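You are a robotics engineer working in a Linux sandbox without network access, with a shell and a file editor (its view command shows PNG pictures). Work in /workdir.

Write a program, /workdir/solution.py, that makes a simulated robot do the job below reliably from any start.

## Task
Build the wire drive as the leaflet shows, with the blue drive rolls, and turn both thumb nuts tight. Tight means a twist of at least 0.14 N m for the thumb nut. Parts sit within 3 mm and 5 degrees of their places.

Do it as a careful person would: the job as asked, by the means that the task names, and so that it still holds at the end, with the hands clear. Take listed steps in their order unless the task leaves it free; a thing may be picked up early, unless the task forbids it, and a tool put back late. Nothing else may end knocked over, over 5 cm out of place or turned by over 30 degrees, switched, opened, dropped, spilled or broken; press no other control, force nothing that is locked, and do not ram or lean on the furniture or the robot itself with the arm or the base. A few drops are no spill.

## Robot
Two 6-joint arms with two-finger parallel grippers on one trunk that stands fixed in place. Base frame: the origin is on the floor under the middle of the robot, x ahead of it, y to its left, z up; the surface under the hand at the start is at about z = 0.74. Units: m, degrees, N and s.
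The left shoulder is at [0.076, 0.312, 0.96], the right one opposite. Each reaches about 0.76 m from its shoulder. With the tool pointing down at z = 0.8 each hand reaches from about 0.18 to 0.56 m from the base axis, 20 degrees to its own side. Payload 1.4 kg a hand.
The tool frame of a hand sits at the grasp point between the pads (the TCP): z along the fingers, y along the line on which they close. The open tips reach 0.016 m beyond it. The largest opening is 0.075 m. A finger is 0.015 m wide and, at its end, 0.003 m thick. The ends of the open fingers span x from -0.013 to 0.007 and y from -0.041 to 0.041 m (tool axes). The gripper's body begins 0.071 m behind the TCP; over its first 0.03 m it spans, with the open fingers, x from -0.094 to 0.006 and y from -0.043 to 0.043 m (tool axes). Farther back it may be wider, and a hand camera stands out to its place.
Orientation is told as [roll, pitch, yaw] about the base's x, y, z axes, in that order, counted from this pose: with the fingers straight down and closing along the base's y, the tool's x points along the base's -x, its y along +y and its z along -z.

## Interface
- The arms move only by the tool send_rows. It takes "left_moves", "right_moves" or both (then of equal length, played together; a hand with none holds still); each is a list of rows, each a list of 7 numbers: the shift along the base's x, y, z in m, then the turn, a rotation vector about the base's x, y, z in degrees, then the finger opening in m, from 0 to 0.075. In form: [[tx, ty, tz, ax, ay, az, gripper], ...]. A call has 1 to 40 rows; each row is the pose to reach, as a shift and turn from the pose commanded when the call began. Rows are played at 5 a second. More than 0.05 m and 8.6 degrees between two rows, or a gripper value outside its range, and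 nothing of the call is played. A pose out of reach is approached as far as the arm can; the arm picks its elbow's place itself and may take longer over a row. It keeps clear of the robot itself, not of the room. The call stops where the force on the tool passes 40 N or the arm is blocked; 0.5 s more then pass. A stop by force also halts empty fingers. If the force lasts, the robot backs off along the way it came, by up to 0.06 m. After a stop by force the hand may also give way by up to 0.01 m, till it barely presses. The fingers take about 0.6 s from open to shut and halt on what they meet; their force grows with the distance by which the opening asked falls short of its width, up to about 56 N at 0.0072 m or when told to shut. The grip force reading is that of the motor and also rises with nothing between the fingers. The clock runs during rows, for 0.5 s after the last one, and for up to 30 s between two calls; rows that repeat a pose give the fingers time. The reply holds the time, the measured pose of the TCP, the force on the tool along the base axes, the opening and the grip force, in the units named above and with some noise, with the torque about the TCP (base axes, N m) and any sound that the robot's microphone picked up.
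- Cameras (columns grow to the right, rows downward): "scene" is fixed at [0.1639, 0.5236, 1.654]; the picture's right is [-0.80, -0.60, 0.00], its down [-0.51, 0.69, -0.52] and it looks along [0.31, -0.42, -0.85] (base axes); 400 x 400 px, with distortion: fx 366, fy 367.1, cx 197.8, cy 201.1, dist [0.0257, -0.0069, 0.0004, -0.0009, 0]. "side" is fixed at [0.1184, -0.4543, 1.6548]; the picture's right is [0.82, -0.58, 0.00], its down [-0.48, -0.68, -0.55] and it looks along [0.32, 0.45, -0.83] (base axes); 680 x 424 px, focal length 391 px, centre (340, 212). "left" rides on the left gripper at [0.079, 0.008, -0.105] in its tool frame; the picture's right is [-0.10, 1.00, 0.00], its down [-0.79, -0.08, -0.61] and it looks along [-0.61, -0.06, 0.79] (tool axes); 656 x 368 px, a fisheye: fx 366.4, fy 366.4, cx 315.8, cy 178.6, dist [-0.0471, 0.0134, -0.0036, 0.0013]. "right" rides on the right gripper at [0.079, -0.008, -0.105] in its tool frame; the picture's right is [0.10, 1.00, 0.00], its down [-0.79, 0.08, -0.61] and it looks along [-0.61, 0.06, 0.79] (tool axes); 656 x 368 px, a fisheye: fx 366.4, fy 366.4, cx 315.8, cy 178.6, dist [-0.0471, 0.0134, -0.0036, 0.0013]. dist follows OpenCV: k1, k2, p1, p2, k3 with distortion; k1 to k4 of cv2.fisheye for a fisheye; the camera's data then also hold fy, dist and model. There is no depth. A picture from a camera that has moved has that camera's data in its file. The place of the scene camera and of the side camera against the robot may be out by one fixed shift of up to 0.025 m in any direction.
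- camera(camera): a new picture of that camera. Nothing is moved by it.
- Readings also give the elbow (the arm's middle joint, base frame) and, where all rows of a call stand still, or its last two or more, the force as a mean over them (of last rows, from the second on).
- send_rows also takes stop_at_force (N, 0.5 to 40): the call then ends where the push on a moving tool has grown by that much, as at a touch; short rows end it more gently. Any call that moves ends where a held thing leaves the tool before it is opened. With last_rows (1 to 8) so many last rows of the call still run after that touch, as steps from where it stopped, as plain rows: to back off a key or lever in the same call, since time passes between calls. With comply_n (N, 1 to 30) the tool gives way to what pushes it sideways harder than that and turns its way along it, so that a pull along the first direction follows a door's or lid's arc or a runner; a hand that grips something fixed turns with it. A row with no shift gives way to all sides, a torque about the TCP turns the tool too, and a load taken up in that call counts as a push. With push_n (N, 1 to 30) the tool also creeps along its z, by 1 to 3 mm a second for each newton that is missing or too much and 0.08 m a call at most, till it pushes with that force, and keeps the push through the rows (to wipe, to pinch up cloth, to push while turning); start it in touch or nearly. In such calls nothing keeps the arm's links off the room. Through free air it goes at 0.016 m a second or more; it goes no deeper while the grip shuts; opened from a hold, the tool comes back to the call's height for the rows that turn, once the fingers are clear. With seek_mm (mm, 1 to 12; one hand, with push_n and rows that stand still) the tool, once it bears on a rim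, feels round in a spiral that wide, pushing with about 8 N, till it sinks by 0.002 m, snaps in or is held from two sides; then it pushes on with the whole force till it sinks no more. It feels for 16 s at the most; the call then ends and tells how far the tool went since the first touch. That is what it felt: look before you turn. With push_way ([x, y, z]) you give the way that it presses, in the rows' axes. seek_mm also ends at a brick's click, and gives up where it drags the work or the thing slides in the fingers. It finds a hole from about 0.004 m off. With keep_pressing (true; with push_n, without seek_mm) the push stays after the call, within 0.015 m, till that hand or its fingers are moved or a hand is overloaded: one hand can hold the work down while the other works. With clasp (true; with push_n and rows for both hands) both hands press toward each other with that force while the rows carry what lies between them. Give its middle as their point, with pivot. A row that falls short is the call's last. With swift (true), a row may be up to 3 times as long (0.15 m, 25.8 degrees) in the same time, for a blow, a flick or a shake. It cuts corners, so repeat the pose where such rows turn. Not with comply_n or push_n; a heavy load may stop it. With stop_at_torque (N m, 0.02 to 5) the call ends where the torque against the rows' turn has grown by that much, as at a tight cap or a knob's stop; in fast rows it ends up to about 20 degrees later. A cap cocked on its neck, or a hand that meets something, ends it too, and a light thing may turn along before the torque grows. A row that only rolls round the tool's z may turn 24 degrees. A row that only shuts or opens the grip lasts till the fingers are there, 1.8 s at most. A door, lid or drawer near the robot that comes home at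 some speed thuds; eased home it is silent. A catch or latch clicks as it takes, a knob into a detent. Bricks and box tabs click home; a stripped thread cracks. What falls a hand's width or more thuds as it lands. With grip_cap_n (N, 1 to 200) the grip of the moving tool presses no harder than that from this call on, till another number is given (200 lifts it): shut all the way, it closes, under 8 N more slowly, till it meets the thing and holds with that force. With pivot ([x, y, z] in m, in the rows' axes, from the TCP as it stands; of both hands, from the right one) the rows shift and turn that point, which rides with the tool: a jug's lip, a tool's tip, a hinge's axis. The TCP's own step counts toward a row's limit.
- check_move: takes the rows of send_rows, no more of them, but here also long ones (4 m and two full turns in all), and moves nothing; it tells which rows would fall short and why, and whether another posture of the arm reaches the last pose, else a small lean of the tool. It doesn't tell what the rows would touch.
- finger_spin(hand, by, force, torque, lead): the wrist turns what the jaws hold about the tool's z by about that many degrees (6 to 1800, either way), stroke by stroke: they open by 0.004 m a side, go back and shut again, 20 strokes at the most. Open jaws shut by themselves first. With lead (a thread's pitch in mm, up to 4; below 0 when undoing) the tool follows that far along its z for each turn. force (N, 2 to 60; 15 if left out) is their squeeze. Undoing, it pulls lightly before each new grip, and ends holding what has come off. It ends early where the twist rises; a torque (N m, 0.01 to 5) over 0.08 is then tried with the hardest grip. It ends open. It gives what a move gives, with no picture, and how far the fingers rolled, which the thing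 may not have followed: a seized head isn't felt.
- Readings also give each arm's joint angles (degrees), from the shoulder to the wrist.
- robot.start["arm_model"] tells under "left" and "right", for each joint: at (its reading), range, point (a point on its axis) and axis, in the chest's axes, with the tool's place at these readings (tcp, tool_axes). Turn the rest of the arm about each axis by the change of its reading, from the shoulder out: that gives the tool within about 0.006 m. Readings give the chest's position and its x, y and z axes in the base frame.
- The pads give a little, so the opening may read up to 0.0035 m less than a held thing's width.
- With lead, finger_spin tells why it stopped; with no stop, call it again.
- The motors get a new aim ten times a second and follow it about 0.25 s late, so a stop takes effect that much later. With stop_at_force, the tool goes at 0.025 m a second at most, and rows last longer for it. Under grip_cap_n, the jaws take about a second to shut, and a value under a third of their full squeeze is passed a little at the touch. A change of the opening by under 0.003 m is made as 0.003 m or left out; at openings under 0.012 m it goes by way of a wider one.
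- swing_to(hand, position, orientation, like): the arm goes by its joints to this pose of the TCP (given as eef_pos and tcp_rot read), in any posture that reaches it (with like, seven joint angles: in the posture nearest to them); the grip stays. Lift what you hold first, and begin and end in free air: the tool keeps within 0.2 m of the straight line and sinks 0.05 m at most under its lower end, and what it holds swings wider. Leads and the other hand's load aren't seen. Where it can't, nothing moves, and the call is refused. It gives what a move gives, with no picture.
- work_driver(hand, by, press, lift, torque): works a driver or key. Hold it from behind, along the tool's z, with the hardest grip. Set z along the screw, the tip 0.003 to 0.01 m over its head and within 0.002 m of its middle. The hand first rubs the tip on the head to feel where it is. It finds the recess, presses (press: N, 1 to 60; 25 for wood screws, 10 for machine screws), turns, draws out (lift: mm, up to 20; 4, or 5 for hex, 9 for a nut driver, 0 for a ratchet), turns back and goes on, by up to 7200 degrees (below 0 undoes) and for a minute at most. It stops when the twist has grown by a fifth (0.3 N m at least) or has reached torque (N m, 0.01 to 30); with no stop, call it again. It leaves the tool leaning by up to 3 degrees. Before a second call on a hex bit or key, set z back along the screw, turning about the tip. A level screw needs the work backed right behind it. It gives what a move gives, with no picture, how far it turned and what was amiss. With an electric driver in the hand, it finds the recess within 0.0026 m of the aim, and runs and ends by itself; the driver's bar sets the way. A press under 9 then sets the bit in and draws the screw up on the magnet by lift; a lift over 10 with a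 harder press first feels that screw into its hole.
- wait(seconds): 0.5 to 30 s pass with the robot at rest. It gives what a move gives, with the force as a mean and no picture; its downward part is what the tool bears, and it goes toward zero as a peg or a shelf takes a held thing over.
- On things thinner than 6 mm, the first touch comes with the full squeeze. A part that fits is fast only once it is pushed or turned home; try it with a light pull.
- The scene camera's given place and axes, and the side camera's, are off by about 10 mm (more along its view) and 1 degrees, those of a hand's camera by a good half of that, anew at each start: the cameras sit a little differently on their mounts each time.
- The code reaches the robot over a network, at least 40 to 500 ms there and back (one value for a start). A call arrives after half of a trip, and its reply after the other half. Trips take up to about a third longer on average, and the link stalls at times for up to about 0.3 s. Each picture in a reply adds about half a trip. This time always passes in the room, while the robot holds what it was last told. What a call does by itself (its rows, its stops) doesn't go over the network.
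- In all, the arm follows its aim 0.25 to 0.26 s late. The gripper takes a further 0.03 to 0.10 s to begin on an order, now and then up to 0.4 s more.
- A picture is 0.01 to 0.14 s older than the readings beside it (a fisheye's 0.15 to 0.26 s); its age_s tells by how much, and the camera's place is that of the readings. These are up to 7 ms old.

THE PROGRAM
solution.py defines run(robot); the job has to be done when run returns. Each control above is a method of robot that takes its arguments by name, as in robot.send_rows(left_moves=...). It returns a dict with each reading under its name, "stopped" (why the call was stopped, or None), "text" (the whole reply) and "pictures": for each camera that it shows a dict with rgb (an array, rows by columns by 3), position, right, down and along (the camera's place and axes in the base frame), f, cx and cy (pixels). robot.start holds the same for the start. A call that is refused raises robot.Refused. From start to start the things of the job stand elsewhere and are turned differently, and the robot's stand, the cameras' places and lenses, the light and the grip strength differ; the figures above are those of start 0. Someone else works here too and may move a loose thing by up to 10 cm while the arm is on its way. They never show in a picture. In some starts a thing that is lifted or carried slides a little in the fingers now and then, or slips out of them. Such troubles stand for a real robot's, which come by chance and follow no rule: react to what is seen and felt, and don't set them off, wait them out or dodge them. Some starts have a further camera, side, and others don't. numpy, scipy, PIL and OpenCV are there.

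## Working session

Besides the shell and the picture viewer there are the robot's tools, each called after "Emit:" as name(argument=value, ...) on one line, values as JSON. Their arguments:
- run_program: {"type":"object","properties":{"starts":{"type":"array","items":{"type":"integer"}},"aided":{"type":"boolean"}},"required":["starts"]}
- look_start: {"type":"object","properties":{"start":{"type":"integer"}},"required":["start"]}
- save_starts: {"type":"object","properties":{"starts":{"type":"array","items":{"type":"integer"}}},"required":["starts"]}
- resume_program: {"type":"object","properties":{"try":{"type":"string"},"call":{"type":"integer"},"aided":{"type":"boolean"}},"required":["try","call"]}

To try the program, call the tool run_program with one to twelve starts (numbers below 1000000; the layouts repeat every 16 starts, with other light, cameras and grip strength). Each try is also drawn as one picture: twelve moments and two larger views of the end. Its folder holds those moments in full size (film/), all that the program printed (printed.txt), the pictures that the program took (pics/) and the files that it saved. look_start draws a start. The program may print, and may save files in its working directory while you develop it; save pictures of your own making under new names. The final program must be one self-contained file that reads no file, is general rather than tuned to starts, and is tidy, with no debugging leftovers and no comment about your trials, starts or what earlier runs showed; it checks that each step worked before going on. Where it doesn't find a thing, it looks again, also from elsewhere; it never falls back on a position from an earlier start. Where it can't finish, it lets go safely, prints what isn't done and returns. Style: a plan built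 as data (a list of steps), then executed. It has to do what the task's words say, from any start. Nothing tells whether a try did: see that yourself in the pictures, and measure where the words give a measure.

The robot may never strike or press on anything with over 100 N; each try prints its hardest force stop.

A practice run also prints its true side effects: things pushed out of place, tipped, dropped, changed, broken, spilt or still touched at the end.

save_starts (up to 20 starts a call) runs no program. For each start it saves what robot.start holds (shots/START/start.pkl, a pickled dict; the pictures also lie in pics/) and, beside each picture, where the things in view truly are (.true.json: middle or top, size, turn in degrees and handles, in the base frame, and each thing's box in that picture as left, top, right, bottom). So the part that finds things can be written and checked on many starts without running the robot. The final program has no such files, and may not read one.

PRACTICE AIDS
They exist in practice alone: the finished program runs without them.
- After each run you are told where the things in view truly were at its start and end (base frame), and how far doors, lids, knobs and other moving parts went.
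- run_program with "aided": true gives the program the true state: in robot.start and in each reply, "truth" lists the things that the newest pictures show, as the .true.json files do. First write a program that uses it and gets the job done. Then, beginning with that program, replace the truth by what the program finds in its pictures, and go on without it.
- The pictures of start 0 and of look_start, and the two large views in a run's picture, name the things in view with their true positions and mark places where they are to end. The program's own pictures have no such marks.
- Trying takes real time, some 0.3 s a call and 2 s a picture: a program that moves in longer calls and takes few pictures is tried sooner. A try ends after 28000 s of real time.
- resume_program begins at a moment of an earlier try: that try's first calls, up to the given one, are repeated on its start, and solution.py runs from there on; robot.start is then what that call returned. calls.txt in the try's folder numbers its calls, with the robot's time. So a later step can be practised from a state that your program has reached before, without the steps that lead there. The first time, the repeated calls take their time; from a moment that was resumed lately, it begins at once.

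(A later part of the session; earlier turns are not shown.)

Emit:
run_program(starts=[105,106,107,108,110,111,112,113,114,115,120,125])

```text
start 105: the program ran to its end; ended at 1409 s after 586 calls; force stops 0; side effects: none; picture: runs/046_start105/film.png
truly, at the start (base frame, m): small gear middle [0.357, 0.128, 0.749], turned -100.0 degrees; large gear middle [0.408, 0.274, 0.75], turned -83.0 degrees; drive roll middle [0.467, -0.141, 0.746], turned -114.0 degrees; left-hand pressure arm middle [0.579, 0.417, 0.761], turned -83.0 degrees; tensioner middle [0.567, -0.063, 0.752], turned -68.0 degrees; large gear middle [0.437, 0.41, 0.75], turned -82.0 degrees; drive roll middle [0.405, -0.213, 0.746], turned -97.0 degrees; right-hand pressure arm middle [0.639, 0.296, 0.761], turned -124.0 degrees; tensioner middle [0.549, -0.288, 0.752], turned -71.0 degrees; middle wire guide middle [0.572, 0.207, 0.757], turned -118.0 degrees; inlet guide middle [0.418, 0.194, 0.757], turned -127.0 degrees; thumb nut middle [0.674, -0.126, 0.747], turned -72.0 degrees; thumb nut middle [0.371, -0.283, 0.747], turned -110.0 degrees; drive roll middle [0.463, -0.215, 0.746], turned -90.0 degrees
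truly, at the end (base frame, m): small gear middle [0.469, 0.05, 0.799], turned -74.0 degrees; large gear middle [0.483, 0.081, 0.8], turned -139.0 degrees; drive roll middle [0.482, 0.019, 0.804], turned 93.0 degrees; left-hand pressure arm middle [0.531, 0.092, 0.811], turned -89.0 degrees; tensioner middle [0.551, -0.02, 0.802], turned -90.0 degrees; large gear middle [0.483, 0.019, 0.8], turned -150.0 degrees; drive roll middle [0.482, 0.082, 0.804], turned 71.0 degrees; right-hand pressure arm middle [0.531, 0.008, 0.811], turned -91.0 degrees; tensioner middle [0.551, 0.12, 0.802], turned -90.0 degrees; middle wire guide middle [0.503, 0.05, 0.801], turned 90.0 degrees; inlet guide middle [0.503, 0.119, 0.801], turned -90.0 degrees; thumb nut middle [0.483, 0.019, 0.818], turned -31.0 degrees; thumb nut middle [0.483, 0.081, 0.818], turned -55.0 degrees; drive roll middle [0.463, -0.215, 0.746], turned -90.0 degrees

start 106: the program ran to its end; ended at 1621 s after 616 calls; force stops 0; side effects: none; picture: runs/046_start106/film.png
truly, at the start (base frame, m): small gear middle [0.484, 0.229, 0.749], turned -109.0 degrees; large gear middle [0.37, 0.191, 0.75], turned -92.0 degrees; drive roll middle [0.465, -0.148, 0.746], turned -80.0 degrees; left-hand pressure arm middle [0.659, 0.372, 0.761], turned -103.0 degrees; tensioner middle [0.59, -0.04, 0.752], turned -82.0 degrees; large gear middle [0.494, 0.39, 0.75], turned -54.0 degrees; drive roll middle [0.519, -0.316, 0.746], turned -111.0 degrees; right-hand pressure arm middle [0.663, 0.201, 0.761], turned -79.0 degrees; tensioner middle [0.635, -0.166, 0.752], turned -79.0 degrees; middle wire guide middle [0.506, 0.184, 0.757], turned -124.0 degrees; inlet guide middle [0.42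, 0.295, 0.757], turned -60.0 degrees; thumb nut middle [0.482, -0.091, 0.747], turned -73.0 degrees; thumb nut middle [0.362, -0.162, 0.747], turned -129.0 degrees; drive roll middle [0.463, -0.215, 0.746], turned -90.0 degrees
truly, at the end (base frame, m): small gear middle [0.469, 0.05, 0.799], turned -121.0 degrees; large gear middle [0.482, 0.081, 0.8], turned -137.0 degrees; drive roll middle [0.482, 0.082, 0.804], turned 75.0 degrees; left-hand pressure arm middle [0.531, 0.091, 0.811], turned -89.0 degrees; tensioner middle [0.551, -0.02, 0.802], turned -89.0 degrees; large gear middle [0.483, 0.019, 0.8], turned -101.0 degrees; drive roll middle [0.483, 0.019, 0.804], turned -175.0 degrees; right-hand pressure arm middle [0.531, 0.008, 0.811], turned -90.0 degrees; tensioner middle [0.551, 0.12, 0.802], turned -90.0 degrees; middle wire guide middle [0.503, 0.05, 0.801], turned 90.0 degrees; inlet guide middle [0.503, 0.119, 0.801], turned -90.0 degrees; thumb nut middle [0.483, 0.019, 0.818], turned -66.0 degrees; thumb nut middle [0.483, 0.081, 0.818], turned -75.0 degrees; drive roll middle [0.463, -0.215, 0.746], turned -90.0 degrees

start 107: the program ran to its end; ended at 1679 s after 660 calls; force stops 0; side effects: none; picture: runs/046_start107/film.png
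truly, at the start (base frame, m): small gear middle [0.541, 0.178, 0.749], turned -126.0 degrees; large gear middle [0.387, 0.162, 0.75], turned -92.0 degrees; drive roll middle [0.4, -0.017, 0.746], turned -118.0 degrees; left-hand pressure arm middle [0.543, 0.421, 0.761], turned -116.0 degrees; tensioner middle [0.597, -0.043, 0.752], turned -56.0 degrees; large gear middle [0.435, 0.382, 0.75], turned -72.0 degrees; drive roll middle [0.554, -0.285, 0.746], turned -95.0 degrees; right-hand pressure arm middle [0.616, 0.254, 0.761], turned -92.0 degrees; tensioner middle [0.638, -0.263, 0.752], turned -90.0 degrees; middle wire guide middle [0.596, 0.173, 0.757], turned -112.0 degrees; inlet guide middle [0.402, 0.233, 0.757], turned -64.0 degrees; thumb nut middle [0.522, -0.228, 0.747], turned -115.0 degrees; thumb nut middle [0.414, -0.203, 0.747], turned -92.0 degrees; drive roll middle [0.463, -0.215, 0.746], turned -90.0 degrees
truly, at the end (base frame, m): small gear middle [0.469, 0.05, 0.799], turned -118.0 degrees; large gear middle [0.483, 0.081, 0.8], turned -121.0 degrees; drive roll middle [0.482, 0.082, 0.804], turned -47.0 degrees; left-hand pressure arm middle [0.53, 0.091, 0.811], turned -88.0 degrees; tensioner middle [0.551, -0.02, 0.802], turned -90.0 degrees; large gear middle [0.483, 0.019, 0.8], turned -103.0 degrees; drive roll middle [0.483, 0.019, 0.804], turned 141.0 degrees; right-hand pressure arm middle [0.531, 0.009, 0.811], turned -91.0 degrees; tensioner middle [0.551, 0.12, 0.802], turned -90.0 degrees; middle wire guide middle [0.503, 0.05, 0.801], turned 91.0 degrees; inlet guide middle [0.503, 0.119, 0.801], turned -90.0 degrees; thumb nut middle [0.483, 0.019, 0.818], turned -69.0 degrees; thumb nut middle [0.483, 0.081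, 0.818], turned -50.0 degrees; drive roll middle [0.463, -0.215, 0.746], turned -90.0 degrees

start 108: the program ran to its end; ended at 269 s after 113 calls; force stops 3, the hardest at 40 N; side effects: none; picture: runs/046_start108/film.png
truly, at the start (base frame, m): small gear middle [0.579, 0.155, 0.749], turned -74.0 degrees; large gear middle [0.403, 0.287, 0.75], turned -81.0 degrees; drive roll middle [0.41, -0.045, 0.746], turned -58.0 degrees; left-hand pressure arm middle [0.691, 0.259, 0.761], turned -84.0 degrees; tensioner middle [0.502, -0.091, 0.752], turned -93.0 degrees; large gear middle [0.45, 0.368, 0.75], turned -69.0 degrees; drive roll middle [0.54, -0.303, 0.746], turned -57.0 degrees; right-hand pressure arm middle [0.599, 0.256, 0.761], turned -69.0 degrees; tensioner middle [0.614, -0.121, 0.752], turned -83.0 degrees; middle wire guide middle [0.484, 0.174, 0.757], turned -119.0 degrees; inlet guide middle [0.489, 0.296, 0.757], turned -119.0 degrees; thumb nut middle [0.603, -0.255, 0.747], turned -55.0 degrees; thumb nut middle [0.516, -0.219, 0.747], turned -106.0 degrees; drive roll middle [0.463, -0.215, 0.746], turned -90.0 degrees
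truly, at the end (base frame, m): small gear middle [0.579, 0.155, 0.749], turned -74.0 degrees; large gear middle [0.403, 0.287, 0.75], turned -81.0 degrees; drive roll middle [0.41, -0.045, 0.746], turned -58.0 degrees; left-hand pressure arm middle [0.691, 0.259, 0.761], turned -84.0 degrees; tensioner middle [0.502, -0.091, 0.752], turned -93.0 degrees; large gear middle [0.45, 0.368, 0.75], turned -69.0 degrees; drive roll middle [0.54, -0.303, 0.746], turned -57.0 degrees; right-hand pressure arm middle [0.599, 0.256, 0.761], turned -69.0 degrees; tensioner middle [0.614, -0.121, 0.752], turned -83.0 degrees; middle wire guide middle [0.484, 0.174, 0.757], turned -119.0 degrees; inlet guide middle [0.489, 0.296, 0.757], turned -119.0 degrees; thumb nut middle [0.603, -0.255, 0.747], turned -55.0 degrees; thumb nut middle [0.516, -0.219, 0.747], turned -106.0 degrees; drive roll middle [0.538, -0.14, 0.746], turned -90.0 degrees; leaflet middle [0.782, -0.045, 0.873], turned -89.0 degrees; drive roll middle [0.463, -0.215, 0.746], turned -90.0 degrees

start 110: the program ran to its end; ended at 2002 s after 784 calls; force stops 0; side effects: none; picture: runs/046_start110/film.png
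truly, at the start (base frame, m): small gear middle [0.366, 0.114, 0.749], turned -85.0 degrees; large gear middle [0.467, 0.164, 0.75], turned -63.0 degrees; drive roll middle [0.42, -0.147, 0.746], turned -89.0 degrees; left-hand pressure arm middle [0.551, 0.397, 0.761], turned -89.0 degrees; tensioner middle [0.619, -0.068, 0.752], turned -78.0 degrees; large gear middle [0.365, 0.317, 0.75], turned -94.0 degrees; drive roll middle [0.542, -0.285, 0.746], turned -75.0 degrees; right-hand pressure arm middle [0.655, 0.222, 0.761], turned -83.0 degrees; tensioner middle [0.625, -0.255, 0.752], turned -113.0 degrees; middle wire guide middle [0.571, 0.215, 0.757], turned -97.0 degrees; inlet guide middle [0.483, 0.319, 0.757], turned -116.0 degrees; thumb nut middle [0.522, -0.211, 0.747], turned -123.0 degrees; thumb nut middle [0.46, -0.268, 0.747], turned -114.0 degrees; drive roll middle [0.463, -0.215, 0.746], turned -90.0 degrees
truly, at the end (base frame, m): small gear middle [0.469, 0.05, 0.799], turned -92.0 degrees; large gear middle [0.483, 0.019, 0.8], turned 16.0 degrees; drive roll middle [0.482, 0.082, 0.804], turned 57.0 degrees; left-hand pressure arm middle [0.531, 0.091, 0.811], turned -89.0 degrees; tensioner middle [0.551, 0.12, 0.802], turned -90.0 degrees; large gear middle [0.483, 0.081, 0.8], turned -177.0 degrees; drive roll middle [0.483, 0.018, 0.804], turned 149.0 degrees; right-hand pressure arm middle [0.531, 0.008, 0.811], turned -91.0 degrees; tensioner middle [0.551, -0.02, 0.802], turned -90.0 degrees; middle wire guide middle [0.503, 0.05, 0.801], turned 90.0 degrees; inlet guide middle [0.503, 0.12, 0.801], turned -89.0 degrees; thumb nut middle [0.483, 0.019, 0.818], turned -81.0 degrees; thumb nut middle [0.483, 0.081, 0.818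], turned -58.0 degrees; drive roll middle [0.463, -0.215, 0.746], turned -90.0 degrees

start 111: the program ran to its end; ended at 1378 s after 579 calls; force stops 0; side effects: none; picture: runs/046_start111/film.png
truly, at the start (base frame, m): small gear middle [0.507, 0.221, 0.749], turned -120.0 degrees; large gear middle [0.411, 0.287, 0.75], turned -68.0 degrees; drive roll middle [0.391, -0.023, 0.746], turned -110.0 degrees; left-hand pressure arm middle [0.586, 0.408, 0.761], turned -82.0 degrees; tensioner middle [0.666, -0.14, 0.752], turned -96.0 degrees; large gear middle [0.481, 0.376, 0.75], turned -107.0 degrees; drive roll middle [0.558, -0.33, 0.746], turned -117.0 degrees; right-hand pressure arm middle [0.588, 0.193, 0.761], turned -82.0 degrees; tensioner middle [0.664, -0.273, 0.752], turned -110.0 degrees; middle wire guide middle [0.419, 0.151, 0.757], turned -111.0 degrees; inlet guide middle [0.496, 0.159, 0.757], turned -88.0 degrees; thumb nut middle [0.64, -0.093, 0.747], turned -73.0 degrees; thumb nut middle [0.451, -0.303, 0.747], turned -111.0 degrees; drive roll middle [0.463, -0.215, 0.746], turned -90.0 degrees; drive roll middle [0.538, -0.14, 0.746], turned -90.0 degrees
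truly, at the end (base frame, m): small gear middle [0.469, 0.05, 0.799], turned -150.0 degrees; large gear middle [0.483, 0.081, 0.8], turned -114.0 degrees; drive roll middle [0.483, 0.081, 0.804], turned 46.0 degrees; left-hand pressure arm middle [0.531, 0.091, 0.811], turned -89.0 degrees; tensioner middle [0.551, -0.02, 0.802], turned -90.0 degrees; large gear middle [0.483, 0.019, 0.8], turned -136.0 degrees; drive roll middle [0.482, 0.019, 0.804], turned 143.0 degrees; right-hand pressure arm middle [0.531, 0.008, 0.811], turned -90.0 degrees; tensioner middle [0.551, 0.12, 0.802], turned -90.0 degrees; middle wire guide middle [0.503, 0.05, 0.801], turned 90.0 degrees; inlet guide middle [0.503, 0.12, 0.801], turned -91.0 degrees; thumb nut middle [0.483, 0.019, 0.818], turned -33.0 degrees; thumb nut middle [0.483, 0.081, 0.818], turned -41.0 degrees; drive roll middle [0.463, -0.215, 0.746], turned -90.0 degrees

start 112: the program ran to its end; ended at 2099 s after 760 calls; force stops 0; side effects: none; picture: runs/046_start112/film.png
truly, at the start (base frame, m): small gear middle [0.492, 0.259, 0.749], turned -71.0 degrees; large gear middle [0.382, 0.245, 0.75], turned -94.0 degrees; drive roll middle [0.382, -0.064, 0.746], turned -88.0 degrees; left-hand pressure arm middle [0.602, 0.403, 0.761], turned -100.0 degrees; tensioner middle [0.645, -0.115, 0.752], turned -62.0 degrees; large gear middle [0.388, 0.327, 0.75], turned -85.0 degrees; drive roll middle [0.545, -0.284, 0.746], turned -97.0 degrees; right-hand pressure arm middle [0.599, 0.164, 0.761], turned -109.0 degrees; tensioner middle [0.648, -0.207, 0.752], turned -124.0 degrees; middle wire guide middle [0.459, 0.176, 0.757], turned -99.0 degrees; inlet guide middle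 [0.442, 0.282, 0.757], turned -114.0 degrees; thumb nut middle [0.452, -0.096, 0.747], turned -64.0 degrees; thumb nut middle [0.408, -0.29, 0.747], turned -110.0 degrees; drive roll middle [0.463, -0.215, 0.746], turned -90.0 degrees
truly, at the end (base frame, m): small gear middle [0.469, 0.05, 0.799], turned -87.0 degrees; large gear middle [0.482, 0.081, 0.8], turned -140.0 degrees; drive roll middle [0.482, 0.081, 0.804], turned -2.0 degrees; left-hand pressure arm middle [0.531, 0.092, 0.811], turned -89.0 degrees; tensioner middle [0.551, -0.02, 0.802], turned -90.0 degrees; large gear middle [0.483, 0.019, 0.8], turned -125.0 degrees; drive roll middle [0.483, 0.02, 0.804], turned 42.0 degrees; right-hand pressure arm middle [0.531, 0.008, 0.811], turned -91.0 degrees; tensioner middle [0.551, 0.12, 0.802], turned -90.0 degrees; middle wire guide middle [0.503, 0.05, 0.801], turned -90.0 degrees; inlet guide middle [0.503, 0.12, 0.801], turned -90.0 degrees; thumb nut middle [0.483, 0.081, 0.818], turned -23.0 degrees; thumb nut middle [0.483, 0.019, 0.818], turned -55.0 degrees; drive roll middle [0.463, -0.215, 0.746], turned -90.0 degrees

start 113: the program ran to its end; ended at 1393 s after 595 calls; force stops 0; side effects: none; picture: runs/046_start113/film.png
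truly, at the start (base frame, m): small gear middle [0.353, 0.11, 0.749], turned -75.0 degrees; large gear middle [0.493, 0.162, 0.75], turned -62.0 degrees; drive roll middle [0.557, -0.055, 0.746], turned -105.0 degrees; left-hand pressure arm middle [0.543, 0.388, 0.761], turned -70.0 degrees; tensioner middle [0.622, -0.127, 0.752], turned -85.0 degrees; large gear middle [0.333, 0.271, 0.75], turned -79.0 degrees; drive roll middle [0.531, -0.315, 0.746], turned -105.0 degrees; right-hand pressure arm middle [0.599, 0.252, 0.761], turned -116.0 degrees; tensioner middle [0.644, -0.227, 0.752], turned -98.0 degrees; middle wire guide middle [0.529, 0.22, 0.757], turned -75.0 degrees; inlet guide middle [0.49, 0.236, 0.757], turned -96.0 degrees; thumb nut middle [0.465, -0.158, 0.747], turned -84.0 degrees; thumb nut middle [0.458, -0.293, 0.747], turned -90.0 degrees; drive roll middle [0.463, -0.215, 0.746], turned -90.0 degrees; drive roll middle [0.538, -0.14, 0.746], turned -90.0 degrees
truly, at the end (base frame, m): small gear middle [0.469, 0.05, 0.799], turned -61.0 degrees; large gear middle [0.483, 0.019, 0.8], turned 16.0 degrees; drive roll middle [0.483, 0.02, 0.804], turned 15.0 degrees; left-hand pressure arm middle [0.531, 0.092, 0.811], turned -89.0 degrees; tensioner middle [0.551, -0.02, 0.802], turned -90.0 degrees; large gear middle [0.482, 0.081, 0.8], turned -123.0 degrees; drive roll middle [0.483, 0.081, 0.804], turned 39.0 degrees; right-hand pressure arm middle [0.531, 0.008, 0.811], turned -92.0 degrees; tensioner middle [0.551, 0.12, 0.802], turned -90.0 degrees; middle wire guide middle [0.503, 0.05, 0.801], turned 90.0 degrees; inlet guide middle [0.503, 0.119, 0.801], turned -90.0 degrees; thumb nut middle [0.483, 0.019, 0.818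], turned -45.0 degrees; thumb nut middle [0.483, 0.081, 0.818], turned -22.0 degrees; drive roll middle [0.463, -0.215, 0.746], turned -90.0 degrees

start 114: the program ran to its end; ended at 1929 s after 845 calls; force stops 0; side effects: none; picture: runs/046_start114/film.png
truly, at the start (base frame, m): small gear middle [0.444, 0.178, 0.749], turned -82.0 degrees; large gear middle [0.371, 0.3, 0.75], turned -94.0 degrees; drive roll middle [0.451, -0.153, 0.746], turned -89.0 degrees; left-hand pressure arm middle [0.547, 0.374, 0.761], turned -92.0 degrees; tensioner middle [0.625, -0.056, 0.752], turned -70.0 degrees; large gear middle [0.415, 0.37, 0.75], turned -81.0 degrees; drive roll middle [0.594, -0.321, 0.746], turned -60.0 degrees; right-hand pressure arm middle [0.625, 0.142, 0.761], turned -124.0 degrees; tensioner middle [0.689, -0.198, 0.752], turned -125.0 degrees; middle wire guide middle [0.547, 0.236, 0.757], turned -75.0 degrees; inlet guide middle [0.46, 0.28, 0.757], turned -115.0 degrees; thumb nut middle [0.622, -0.18, 0.747], turned -80.0 degrees; thumb nut middle [0.43, -0.333, 0.747], turned -88.0 degrees; drive roll middle [0.463, -0.215, 0.746], turned -90.0 degrees; drive roll middle [0.538, -0.14, 0.746], turned -90.0 degrees
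truly, at the end (base frame, m): small gear middle [0.469, 0.05, 0.799], turned -106.0 degrees; large gear middle [0.483, 0.019, 0.8], turned -154.0 degrees; drive roll middle [0.483, 0.082, 0.804], turned 16.0 degrees; left-hand pressure arm middle [0.53, 0.091, 0.811], turned -89.0 degrees; tensioner middle [0.551, -0.02, 0.802], turned -90.0 degrees; large gear middle [0.483, 0.081, 0.8], turned -150.0 degrees; drive roll middle [0.483, 0.02, 0.804], turned 120.0 degrees; right-hand pressure arm middle [0.531, 0.009, 0.811], turned -91.0 degrees; tensioner middle [0.551, 0.12, 0.802], turned -90.0 degrees; middle wire guide middle [0.503, 0.05, 0.801], turned -90.0 degrees; inlet guide middle [0.503, 0.119, 0.801], turned -90.0 degrees; thumb nut middle [0.483, 0.019, 0.818], turned -40.0 degrees; thumb nut middle [0.483, 0.081, 0.818], turned -14.0 degrees; drive roll middle [0.463, -0.215, 0.746], turned -90.0 degrees

start 115: the program ran to its end; ended at 1958 s after 800 calls; force stops 0; side effects: none; picture: runs/046_start115/film.png
truly, at the start (base frame, m): small gear middle [0.518, 0.21, 0.749], turned -113.0 degrees; large gear middle [0.362, 0.165, 0.75], turned -78.0 degrees; drive roll middle [0.401, -0.157, 0.746], turned -84.0 degrees; left-hand pressure arm middle [0.652, 0.414, 0.761], turned -92.0 degrees; tensioner middle [0.635, -0.025, 0.752], turned -106.0 degrees; large gear middle [0.438, 0.281, 0.75], turned -78.0 degrees; drive roll middle [0.542, -0.295, 0.746], turned -71.0 degrees; right-hand pressure arm middle [0.67, 0.272, 0.761], turned -56.0 degrees; tensioner middle [0.636, -0.231, 0.752], turned -117.0 degrees; middle wire guide middle [0.451, 0.172, 0.757], turned -56.0 degrees; inlet guide middle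 [0.514, 0.34, 0.757], turned -99.0 degrees; thumb nut middle [0.54, -0.189, 0.747], turned -84.0 degrees; thumb nut middle [0.389, -0.221, 0.747], turned -112.0 degrees; drive roll middle [0.463, -0.215, 0.746], turned -90.0 degrees; drive roll middle [0.538, -0.14, 0.746], turned -90.0 degrees
truly, at the end (base frame, m): small gear middle [0.469, 0.05, 0.799], turned -152.0 degrees; large gear middle [0.482, 0.081, 0.8], turned -103.0 degrees; drive roll middle [0.482, 0.02, 0.804], turned -12.0 degrees; left-hand pressure arm middle [0.53, 0.091, 0.811], turned -88.0 degrees; tensioner middle [0.551, -0.02, 0.802], turned -90.0 degrees; large gear middle [0.483, 0.019, 0.8], turned -97.0 degrees; drive roll middle [0.482, 0.081, 0.804], turned 104.0 degrees; right-hand pressure arm middle [0.53, 0.009, 0.811], turned -92.0 degrees; tensioner middle [0.551, 0.12, 0.802], turned -89.0 degrees; middle wire guide middle [0.503, 0.05, 0.801], turned 90.0 degrees; inlet guide middle [0.503, 0.12, 0.801], turned -89.0 degrees; thumb nut middle [0.483, 0.019, 0.818], turned -62.0 degrees; thumb nut middle [0.483, 0.081, 0.818], turned -58.0 degrees; drive roll middle [0.463, -0.215, 0.746], turned -90.0 degrees

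start 120: the program ran to its end; ended at 1574 s after 614 calls; force stops 0; side effects: none; picture: runs/046_start120/film.png
truly, at the start (base frame, m): small gear middle [0.449, -0.149, 0.749], turned -158.0 degrees; large gear middle [0.396, -0.111, 0.75], turned -113.0 degrees; drive roll middle [0.24, -0.327, 0.746], turned -121.0 degrees; left-hand pressure arm middle [0.659, -0.134, 0.761], turned -134.0 degrees; tensioner middle [0.348, -0.458, 0.752], turned -153.0 degrees; large gear middle [0.579, -0.104, 0.75], turned -118.0 degrees; drive roll middle [0.218, -0.618, 0.746], turned -137.0 degrees; right-hand pressure arm middle [0.605, -0.246, 0.761], turned -137.0 degrees; tensioner middle [0.35, -0.579, 0.752], turned -160.0 degrees; middle wire guide middle [0.51, -0.264, 0.757], turned -131.0 degrees; inlet guide middle [0.499, -0.182, 0.757], turned -115.0 degrees; thumb nut middle [0.258, -0.41, 0.747], turned -165.0 degrees; thumb nut middle [0.1, -0.488, 0.747], turned -139.0 degrees; drive roll middle [0.282, -0.479, 0.746], turned -135.0 degrees; drive roll middle [0.176, -0.479, 0.746], turned -135.0 degrees; leaflet middle [0.63, -0.452, 0.873], turned -137.0 degrees
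truly, at the end (base frame, m): small gear middle [0.368, -0.296, 0.799], turned -86.0 degrees; large gear middle [0.398, -0.284, 0.8], turned -161.0 degrees; drive roll middle [0.354, -0.328, 0.804], turned -167.0 degrees; left-hand pressure arm middle [0.44, -0.311, 0.811], turned -133.0 degrees; tensioner middle [0.376, -0.403, 0.802], turned -134.0 degrees; large gear middle [0.355, -0.328, 0.8], turned -147.0 degrees; drive roll middle [0.398, -0.283, 0.804], turned -73.0 degrees; right-hand pressure arm middle [0.381, -0.369, 0.811], turned -137.0 degrees; tensioner middle [0.474, -0.305, 0.802], turned -135.0 degrees; middle wire guide middle [0.391, -0.32, 0.801], turned -135.0 degrees; inlet guide middle [0.44, -0.271, 0.801], turned -135.0 degrees; thumb nut middle [0.399, -0.284, 0.818], turned -81.0 degrees; thumb nut middle [0.355, -0.328, 0.818], turned -107.0 degrees; drive roll middle [0.282, -0.479, 0.746], turned -135.0 degrees; drive roll middle [0.176, -0.479, 0.746], turned -135.0 degrees; leaflet middle [0.636, -0.454, 0.873], turned -137.0 degrees

start 125: the program ran to its end; ended at 1429 s after 624 calls; force stops 0; side effects: none; picture: runs/046_start125/film.png
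truly, at the start (base frame, m): small gear middle [0.348, 0.1, 0.749], turned -65.0 degrees; large gear middle [0.392, 0.266, 0.75], turned -116.0 degrees; drive roll middle [0.393, -0.082, 0.746], turned -59.0 degrees; left-hand pressure arm middle [0.59, 0.384, 0.761], turned -55.0 degrees; tensioner middle [0.573, -0.065, 0.752], turned -81.0 degrees; large gear middle [0.485, 0.405, 0.75], turned -87.0 degrees; drive roll middle [0.549, -0.303, 0.746], turned -101.0 degrees; right-hand pressure arm middle [0.606, 0.237, 0.761], turned -119.0 degrees; tensioner middle [0.754, -0.217, 0.752], turned -99.0 degrees; middle wire guide middle [0.416, 0.145, 0.757], turned -77.0 degrees; inlet guide middle [0.478, 0.304, 0.757], turned -83.0 degrees; thumb nut middle [0.621, -0.138, 0.747], turned -77.0 degrees; thumb nut middle [0.338, -0.249, 0.747], turned -77.0 degrees; drive roll middle [0.463, -0.215, 0.746], turned -90.0 degrees; drive roll middle [0.538, -0.14, 0.746], turned -90.0 degrees
truly, at the end (base frame, m): small gear middle [0.469, 0.05, 0.799], turned -42.0 degrees; large gear middle [0.482, 0.081, 0.8], turned -167.0 degrees; drive roll middle [0.482, 0.081, 0.804], turned 103.0 degrees; left-hand pressure arm middle [0.531, 0.092, 0.811], turned -89.0 degrees; tensioner middle [0.551, 0.12, 0.802], turned -90.0 degrees; large gear middle [0.483, 0.019, 0.8], turned -125.0 degrees; drive roll middle [0.483, 0.019, 0.804], turned 156.0 degrees; right-hand pressure arm middle [0.531, 0.008, 0.811], turned -91.0 degrees; tensioner middle [0.551, -0.02, 0.802], turned -90.0 degrees; middle wire guide middle [0.503, 0.05, 0.801], turned 90.0 degrees; inlet guide middle [0.503, 0.12, 0.801], turned -90.0 degrees; thumb nut middle [0.483, 0.019, 0.818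], turned -37.0 degrees; thumb nut middle [0.483, 0.081, 0.818], turned -22.0 degrees; drive roll middle [0.463, -0.215, 0.746], turned -90.0 degrees
```

```bash
cd /workdir; awk 'NR%12==1' v/mem.txt; for r in runs/046_*; do echo "== $r $(grep DONE $r/out.txt | tail -1)"; grep -E "FAULT|^fit|^start|^tighten|^review|Stopped|Not done|Traceback|While|!!.*(force|left the|reach|thud)" $r/out.txt | grep -v "stopped short: stopped in row.*held" | cut -c1-150; done
```

```text
19:05:26 365 1 0.26
19:11:26 2858 25 6.85
19:17:27 2606 23 1.33
19:23:27 2665 23 0.22
19:29:28 2610 23 0.16
19:35:28 2657 23 0.91
19:41:29 2664 23 2.09
19:47:29 1671 15 1.11
19:53:30 1241 9 0.43
19:59:30 806 6 0.22
== runs/046_start105 [584 1401s] DONE 18 review right tensioner real 2278 cpu 152
fit left pressure arm: something has been moved
== runs/046_start106 [614 1612s] DONE 18 review right tensioner real 2514 cpu 174
fit right tensioner: no arm can bring the right tensioner
== runs/046_start107 [658 1670s] DONE 18 review right tensioner real 2545 cpu 182
   !! 469 send_rows stopped in row 16 (left hand): the held thing left the tool; the commanded pose is now the measured one []
   !! 485 send_rows stopped in row 7 (left hand): the held thing left the tool; the commanded pose is now the measured one []
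== runs/046_start108 
fit small gear: the left arm stopped short: stopped in row 10 (left hand): the arm was blocked (hand on something outside); the commanded pose is now 
fit small gear: the left arm stopped short: stopped in row 7 (left hand): the arm was blocked; the commanded pose is now the measured one
fit small gear: the small gear is not where it was seen
fit small gear: the left arm stopped short: stopped in row 11 (left hand): the arm was blocked (hand on something outside); the commanded pose is now 
fit small gear: the left arm stopped short: stopped in row 9 (left hand): the arm was blocked; the commanded pose is now the measured one
fit small gear: the left arm stopped short: stopped in row 7 (left hand): the arm was blocked; the commanded pose is now the measured one
   !! 108 send_rows stopped in row 7 (left hand): the force on the tool passed its limit at 40 N (the readings are from after the stop); the commanded
fit small gear: the left arm stopped short: stopped in row 7 (left hand): the force on the tool passed its limit at 40 N (the readings are from after 
   !! 109 send_rows stopped in row 7 (left hand): the force on the tool passed its limit at 40 N (the readings are from after the stop); the commanded
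fit small gear: the left arm stopped short: stopped in row 7 (left hand): the force on the tool passed its limit at 40 N (the readings are from after 
   !! 110 send_rows stopped in row 7 (left hand): the force on the tool passed its limit at 40 N (the readings are from after the stop); the commanded
fit small gear: the left arm stopped short: stopped in row 7 (left hand): the force on the tool passed its limit at 40 N (the readings are from after 
fit small gear: the left arm stopped short: stopped in row 7 (left hand): the arm was blocked; the commanded pose is now the measured one
Stopped: gave up after 10 tries
While clearing the hands: the left arm stopped short: stopped in row 6 (left hand): the arm was blocked; the commanded pose is now the measured one
Not done: fit small gear, fit left large gear, fit right large gear, fit left blue roll, fit right blue roll, start left thumb nut, tighten left thumb
== runs/046_start110 [782 1994s] DONE 18 review right tensioner real 3151 cpu 213
   !! 116 send_rows stopped in row 8 (left hand): the held thing left the tool; the commanded pose is now the measured one []
fit middle guide: the middle guide did not go down
fit middle guide: the middle guide did not go in
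   !! 646 send_rows stopped in row 19 (right hand): the held thing left the tool; the commanded pose is now the measured one []
== runs/046_start111 [577 1370s] DONE 18 review right tensioner real 2179 cpu 149
== runs/046_start112 [758 2089s] DONE 18 review right tensioner real 3078 cpu 191
fit right blue roll: something has been moved
   !! 408 send_rows stopped in row 17 (left hand): the held thing left the tool; the commanded pose is now the measured one ['heard: thud']
   !! 434 send_rows stopped in row 8 (left hand): the held thing left the tool; the commanded pose is now the measured one []
   !! 583 send_rows stopped in row 8 (left hand): the held thing left the tool; the commanded pose is now the measured one []
FAULT turned left pressure arm 7
== runs/046_start113 [593 1384s] DONE 18 review right tensioner real 2265 cpu 151
FAULT turned right pressure arm 18
== runs/046_start114 [843 1921s] DONE 18 review right tensioner real 2864 cpu 226
FAULT tip thumb nut 2.1395173104191776
start left thumb nut: fault
FAULT tip middle guide 7.3949683774560455
fit middle guide: fault
fit middle guide: the middle guide needs another grip
fit left tensioner: something has been moved
   !! 638 send_rows stopped in row 6 (right hand): the held thing left the tool; the commanded pose is now the measured one []
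fit right tensioner: the fingers did not get the tensioner
   !! 789 send_rows stopped in row 6 (right hand): the held thing left the tool; the commanded pose is now the measured one []
== runs/046_start115 [798 1950s] DONE 18 review right tensioner real 3247 cpu 267
FAULT tip inlet guide 0.7941999510160203
fit inlet guide: fault
fit right pressure arm: the right pressure arm did not go in
fit right pressure arm: the right pressure arm did not go down
FAULT tip tensioner 2.174222320537812
fit left tensioner: fault
== runs/046_start120 [612 1568s] DONE 18 review right tensioner real 2337 cpu 146
FAULT tip small gear 2.700323341815033
fit small gear: fault
FAULT tip middle guide 3.0506250254663896
fit middle guide: fault
== runs/046_start125 [622 1421s] DONE 18 review right tensioner real 2311 cpu 157
   !! 519 send_rows stopped in row 6 (left hand): the held thing left the tool; the commanded pose is now the measured one []
```

```bash
cd /workdir; tail -n +1 runs/046_start108/out.txt | grep -v "^\[.*found" | cut -c1-200 | sed -n '1,60p'
```

```text
[4 9s] rest 1.2 0.1 0.0
[5 9s] first 0.57 [516.94  40.15 823.62] -85.56 6.27
[9 16s] calibrate left 0.56 [11.58 -7.05 -2.45 -0.5  -0.08 -0.13]
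[13 24s] calibrate left 0.61 [-2.4   4.92  0.75 -0.09  0.13  0.25]
[17 31s] calibrate left 0.60 [-0.98 -1.71  1.44  0.11 -0.03  0.26]
[21 38s] calibrate left 0.61 [-0.27  1.26  1.4   0.26  0.36  0.28]
[25 46s] calibrate left 0.59 [-1.21  1.47  2.53  0.76  0.15 -0.02]
[46 88s] calibrate right 0.59 [-7.61 22.61  1.39  0.75 -0.34  3.86]
[50 97s] calibrate right 0.64 [ 2.37  1.63 -1.08 -0.03  0.29 -0.16]
[54 105s] calibrate right 0.56 [ 0.35  0.55  0.    0.11  0.02 -0.04]
[58 113s] calibrate right 0.59 [ 1.95  0.99  1.96  0.39 -0.15 -0.08]
[62 123s] calibrate right 0.59 [ 3.21  1.65 -0.34 -0.08 -0.07 -0.29]
[78 156s] STOCK 19 views; plate [485.81  51.67 790.92] -90.40 leaflet [673.98 -46.92 741.31] -89.31 bare 142 lost [] res [0.7  0.73 0.66 0.19 0.11 0.12]
[78 156s] WAY small gear [562. 156.] left 0.85 tilt 8 closing 15 9.8 
[83 184s] rest 9.0 0.3 0.3
[84 184s] confirm small gear 0.93 0.47 [14. -4.]
[84 184s] confirm right pressure arm 0.93 0.32 [24.  6.]
[84 184s] confirm edges 0.62
[84 184s] spot small gear 30 0.44 [11.73 -4.32  2.53 -0.93 -3.53 -0.93]
   !! 85 send_rows stopped in row 10 (left hand): the arm was blocked (hand on something outside); the commanded pose is now the measured one ['stops so far: 1']
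fit small gear: the left arm stopped short: stopped in row 10 (left hand): the arm was blocked (hand on something outside); the commanded pose is now the measured one
[85 188s] WAY small gear [574. 152.] left 0.95 tilt 16 closing 345 9.8 
   !! 86 send_rows stopped in row 7 (left hand): the arm was blocked; the commanded pose is now the measured one ['stops so far: 2']
fit small gear: the left arm stopped short: stopped in row 7 (left hand): the arm was blocked; the commanded pose is now the measured one
[86 192s] WAY small gear [574. 152.] left 1.96 tilt 16 closing 60 9.8 
[90 203s] rest 4.5 0.1 0.1
[91 203s] spot small gear 30 0.07 [ 1.89  2.29  3.63  1.2  -1.02  7.66]
fit small gear: the small gear is not where it was seen
[95 212s] rest 2.2 0.1 0.1
[100 219s] WAY small gear [561. 154.] left 2.36 tilt 8 closing 15 9.8 
[104 232s] spot small gear 30 0.41 [12.35 -2.56  5.12 -1.46 -3.61 28.9 ]
   !! 105 send_rows stopped in row 11 (left hand): the arm was blocked (hand on something outside); the commanded pose is now the measured one ['stops so far: 3']
fit small gear: the left arm stopped short: stopped in row 11 (left hand): the arm was blocked (hand on something outside); the commanded pose is now the measured one
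[105 236s] WAY small gear [573. 152.] left 1.81 tilt 16 closing 270 9.8 
   !! 106 send_rows stopped in row 9 (left hand): the arm was blocked; the commanded pose is now the measured one ['stops so far: 4']
fit small gear: the left arm stopped short: stopped in row 9 (left hand): the arm was blocked; the commanded pose is now the measured one
[106 241s] WAY small gear [573. 152.] left 3.17 tilt 40 closing 240 9.8 
   !! 107 send_rows stopped in row 7 (left hand): the arm was blocked; the commanded pose is now the measured one ['stops so far: 5']
fit small gear: the left arm stopped short: stopped in row 7 (left hand): the arm was blocked; the commanded pose is now the measured one
[107 246s] WAY small gear [573. 152.] left 3.23 tilt -8 closing 60 9.8 
   !! 108 send_rows stopped in row 7 (left hand): the force on the tool passed its limit at 40 N (the readings are from after the stop); the commanded pose is now the measured one ['stops so far: 6, t
fit small gear: the left arm stopped short: stopped in row 7 (left hand): the force on the tool passed its limit at 40 N (the readings are from after the stop); the commanded pose is now the measured 
[108 250s] WAY small gear [573. 152.] left 3.47 tilt 44 closing 270 9.8 
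   !! 109 send_rows stopped in row 7 (left hand): the force on the tool passed its limit at 40 N (the readings are from after the stop); the commanded pose is now the measured one ['stops so far: 7, t
fit small gear: the left arm stopped short: stopped in row 7 (left hand): the force on the tool passed its limit at 40 N (the readings are from after the stop); the commanded pose is now the measured 
[109 254s] WAY small gear [573. 152.] left 3.66 tilt 8 closing 30 9.8 
   !! 110 send_rows stopped in row 7 (left hand): the force on the tool passed its limit at 40 N (the readings are from after the stop); the commanded pose is now the measured one ['stops so far: 8, t
fit small gear: the left arm stopped short: stopped in row 7 (left hand): the force on the tool passed its limit at 40 N (the readings are from after the stop); the commanded pose is now the measured 
[110 261s] WAY small gear [573. 152.] left 3.76 tilt 16 closing 270 9.8 
   !! 111 send_rows stopped in row 7 (left hand): the arm was blocked; the commanded pose is now the measured one ['stops so far: 9, the hardest at 40 N']
fit small gear: the left arm stopped short: stopped in row 7 (left hand): the arm was blocked; the commanded pose is now the measured one
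Stopped: gave up after 10 tries
   !! 112 send_rows stopped in row 6 (left hand): the arm was blocked; the commanded pose is now the measured one ['stops so far: 10, the hardest at 40 N']
While clearing the hands: the left arm stopped short: stopped in row 6 (left hand): the arm was blocked; the commanded pose is now the measured one
Not done: fit small gear, fit left large gear, fit right large gear, fit left blue roll, fit right blue roll, start left thumb nut, tighten left thumb nut, start right thumb nut, tighten right thumb n
```

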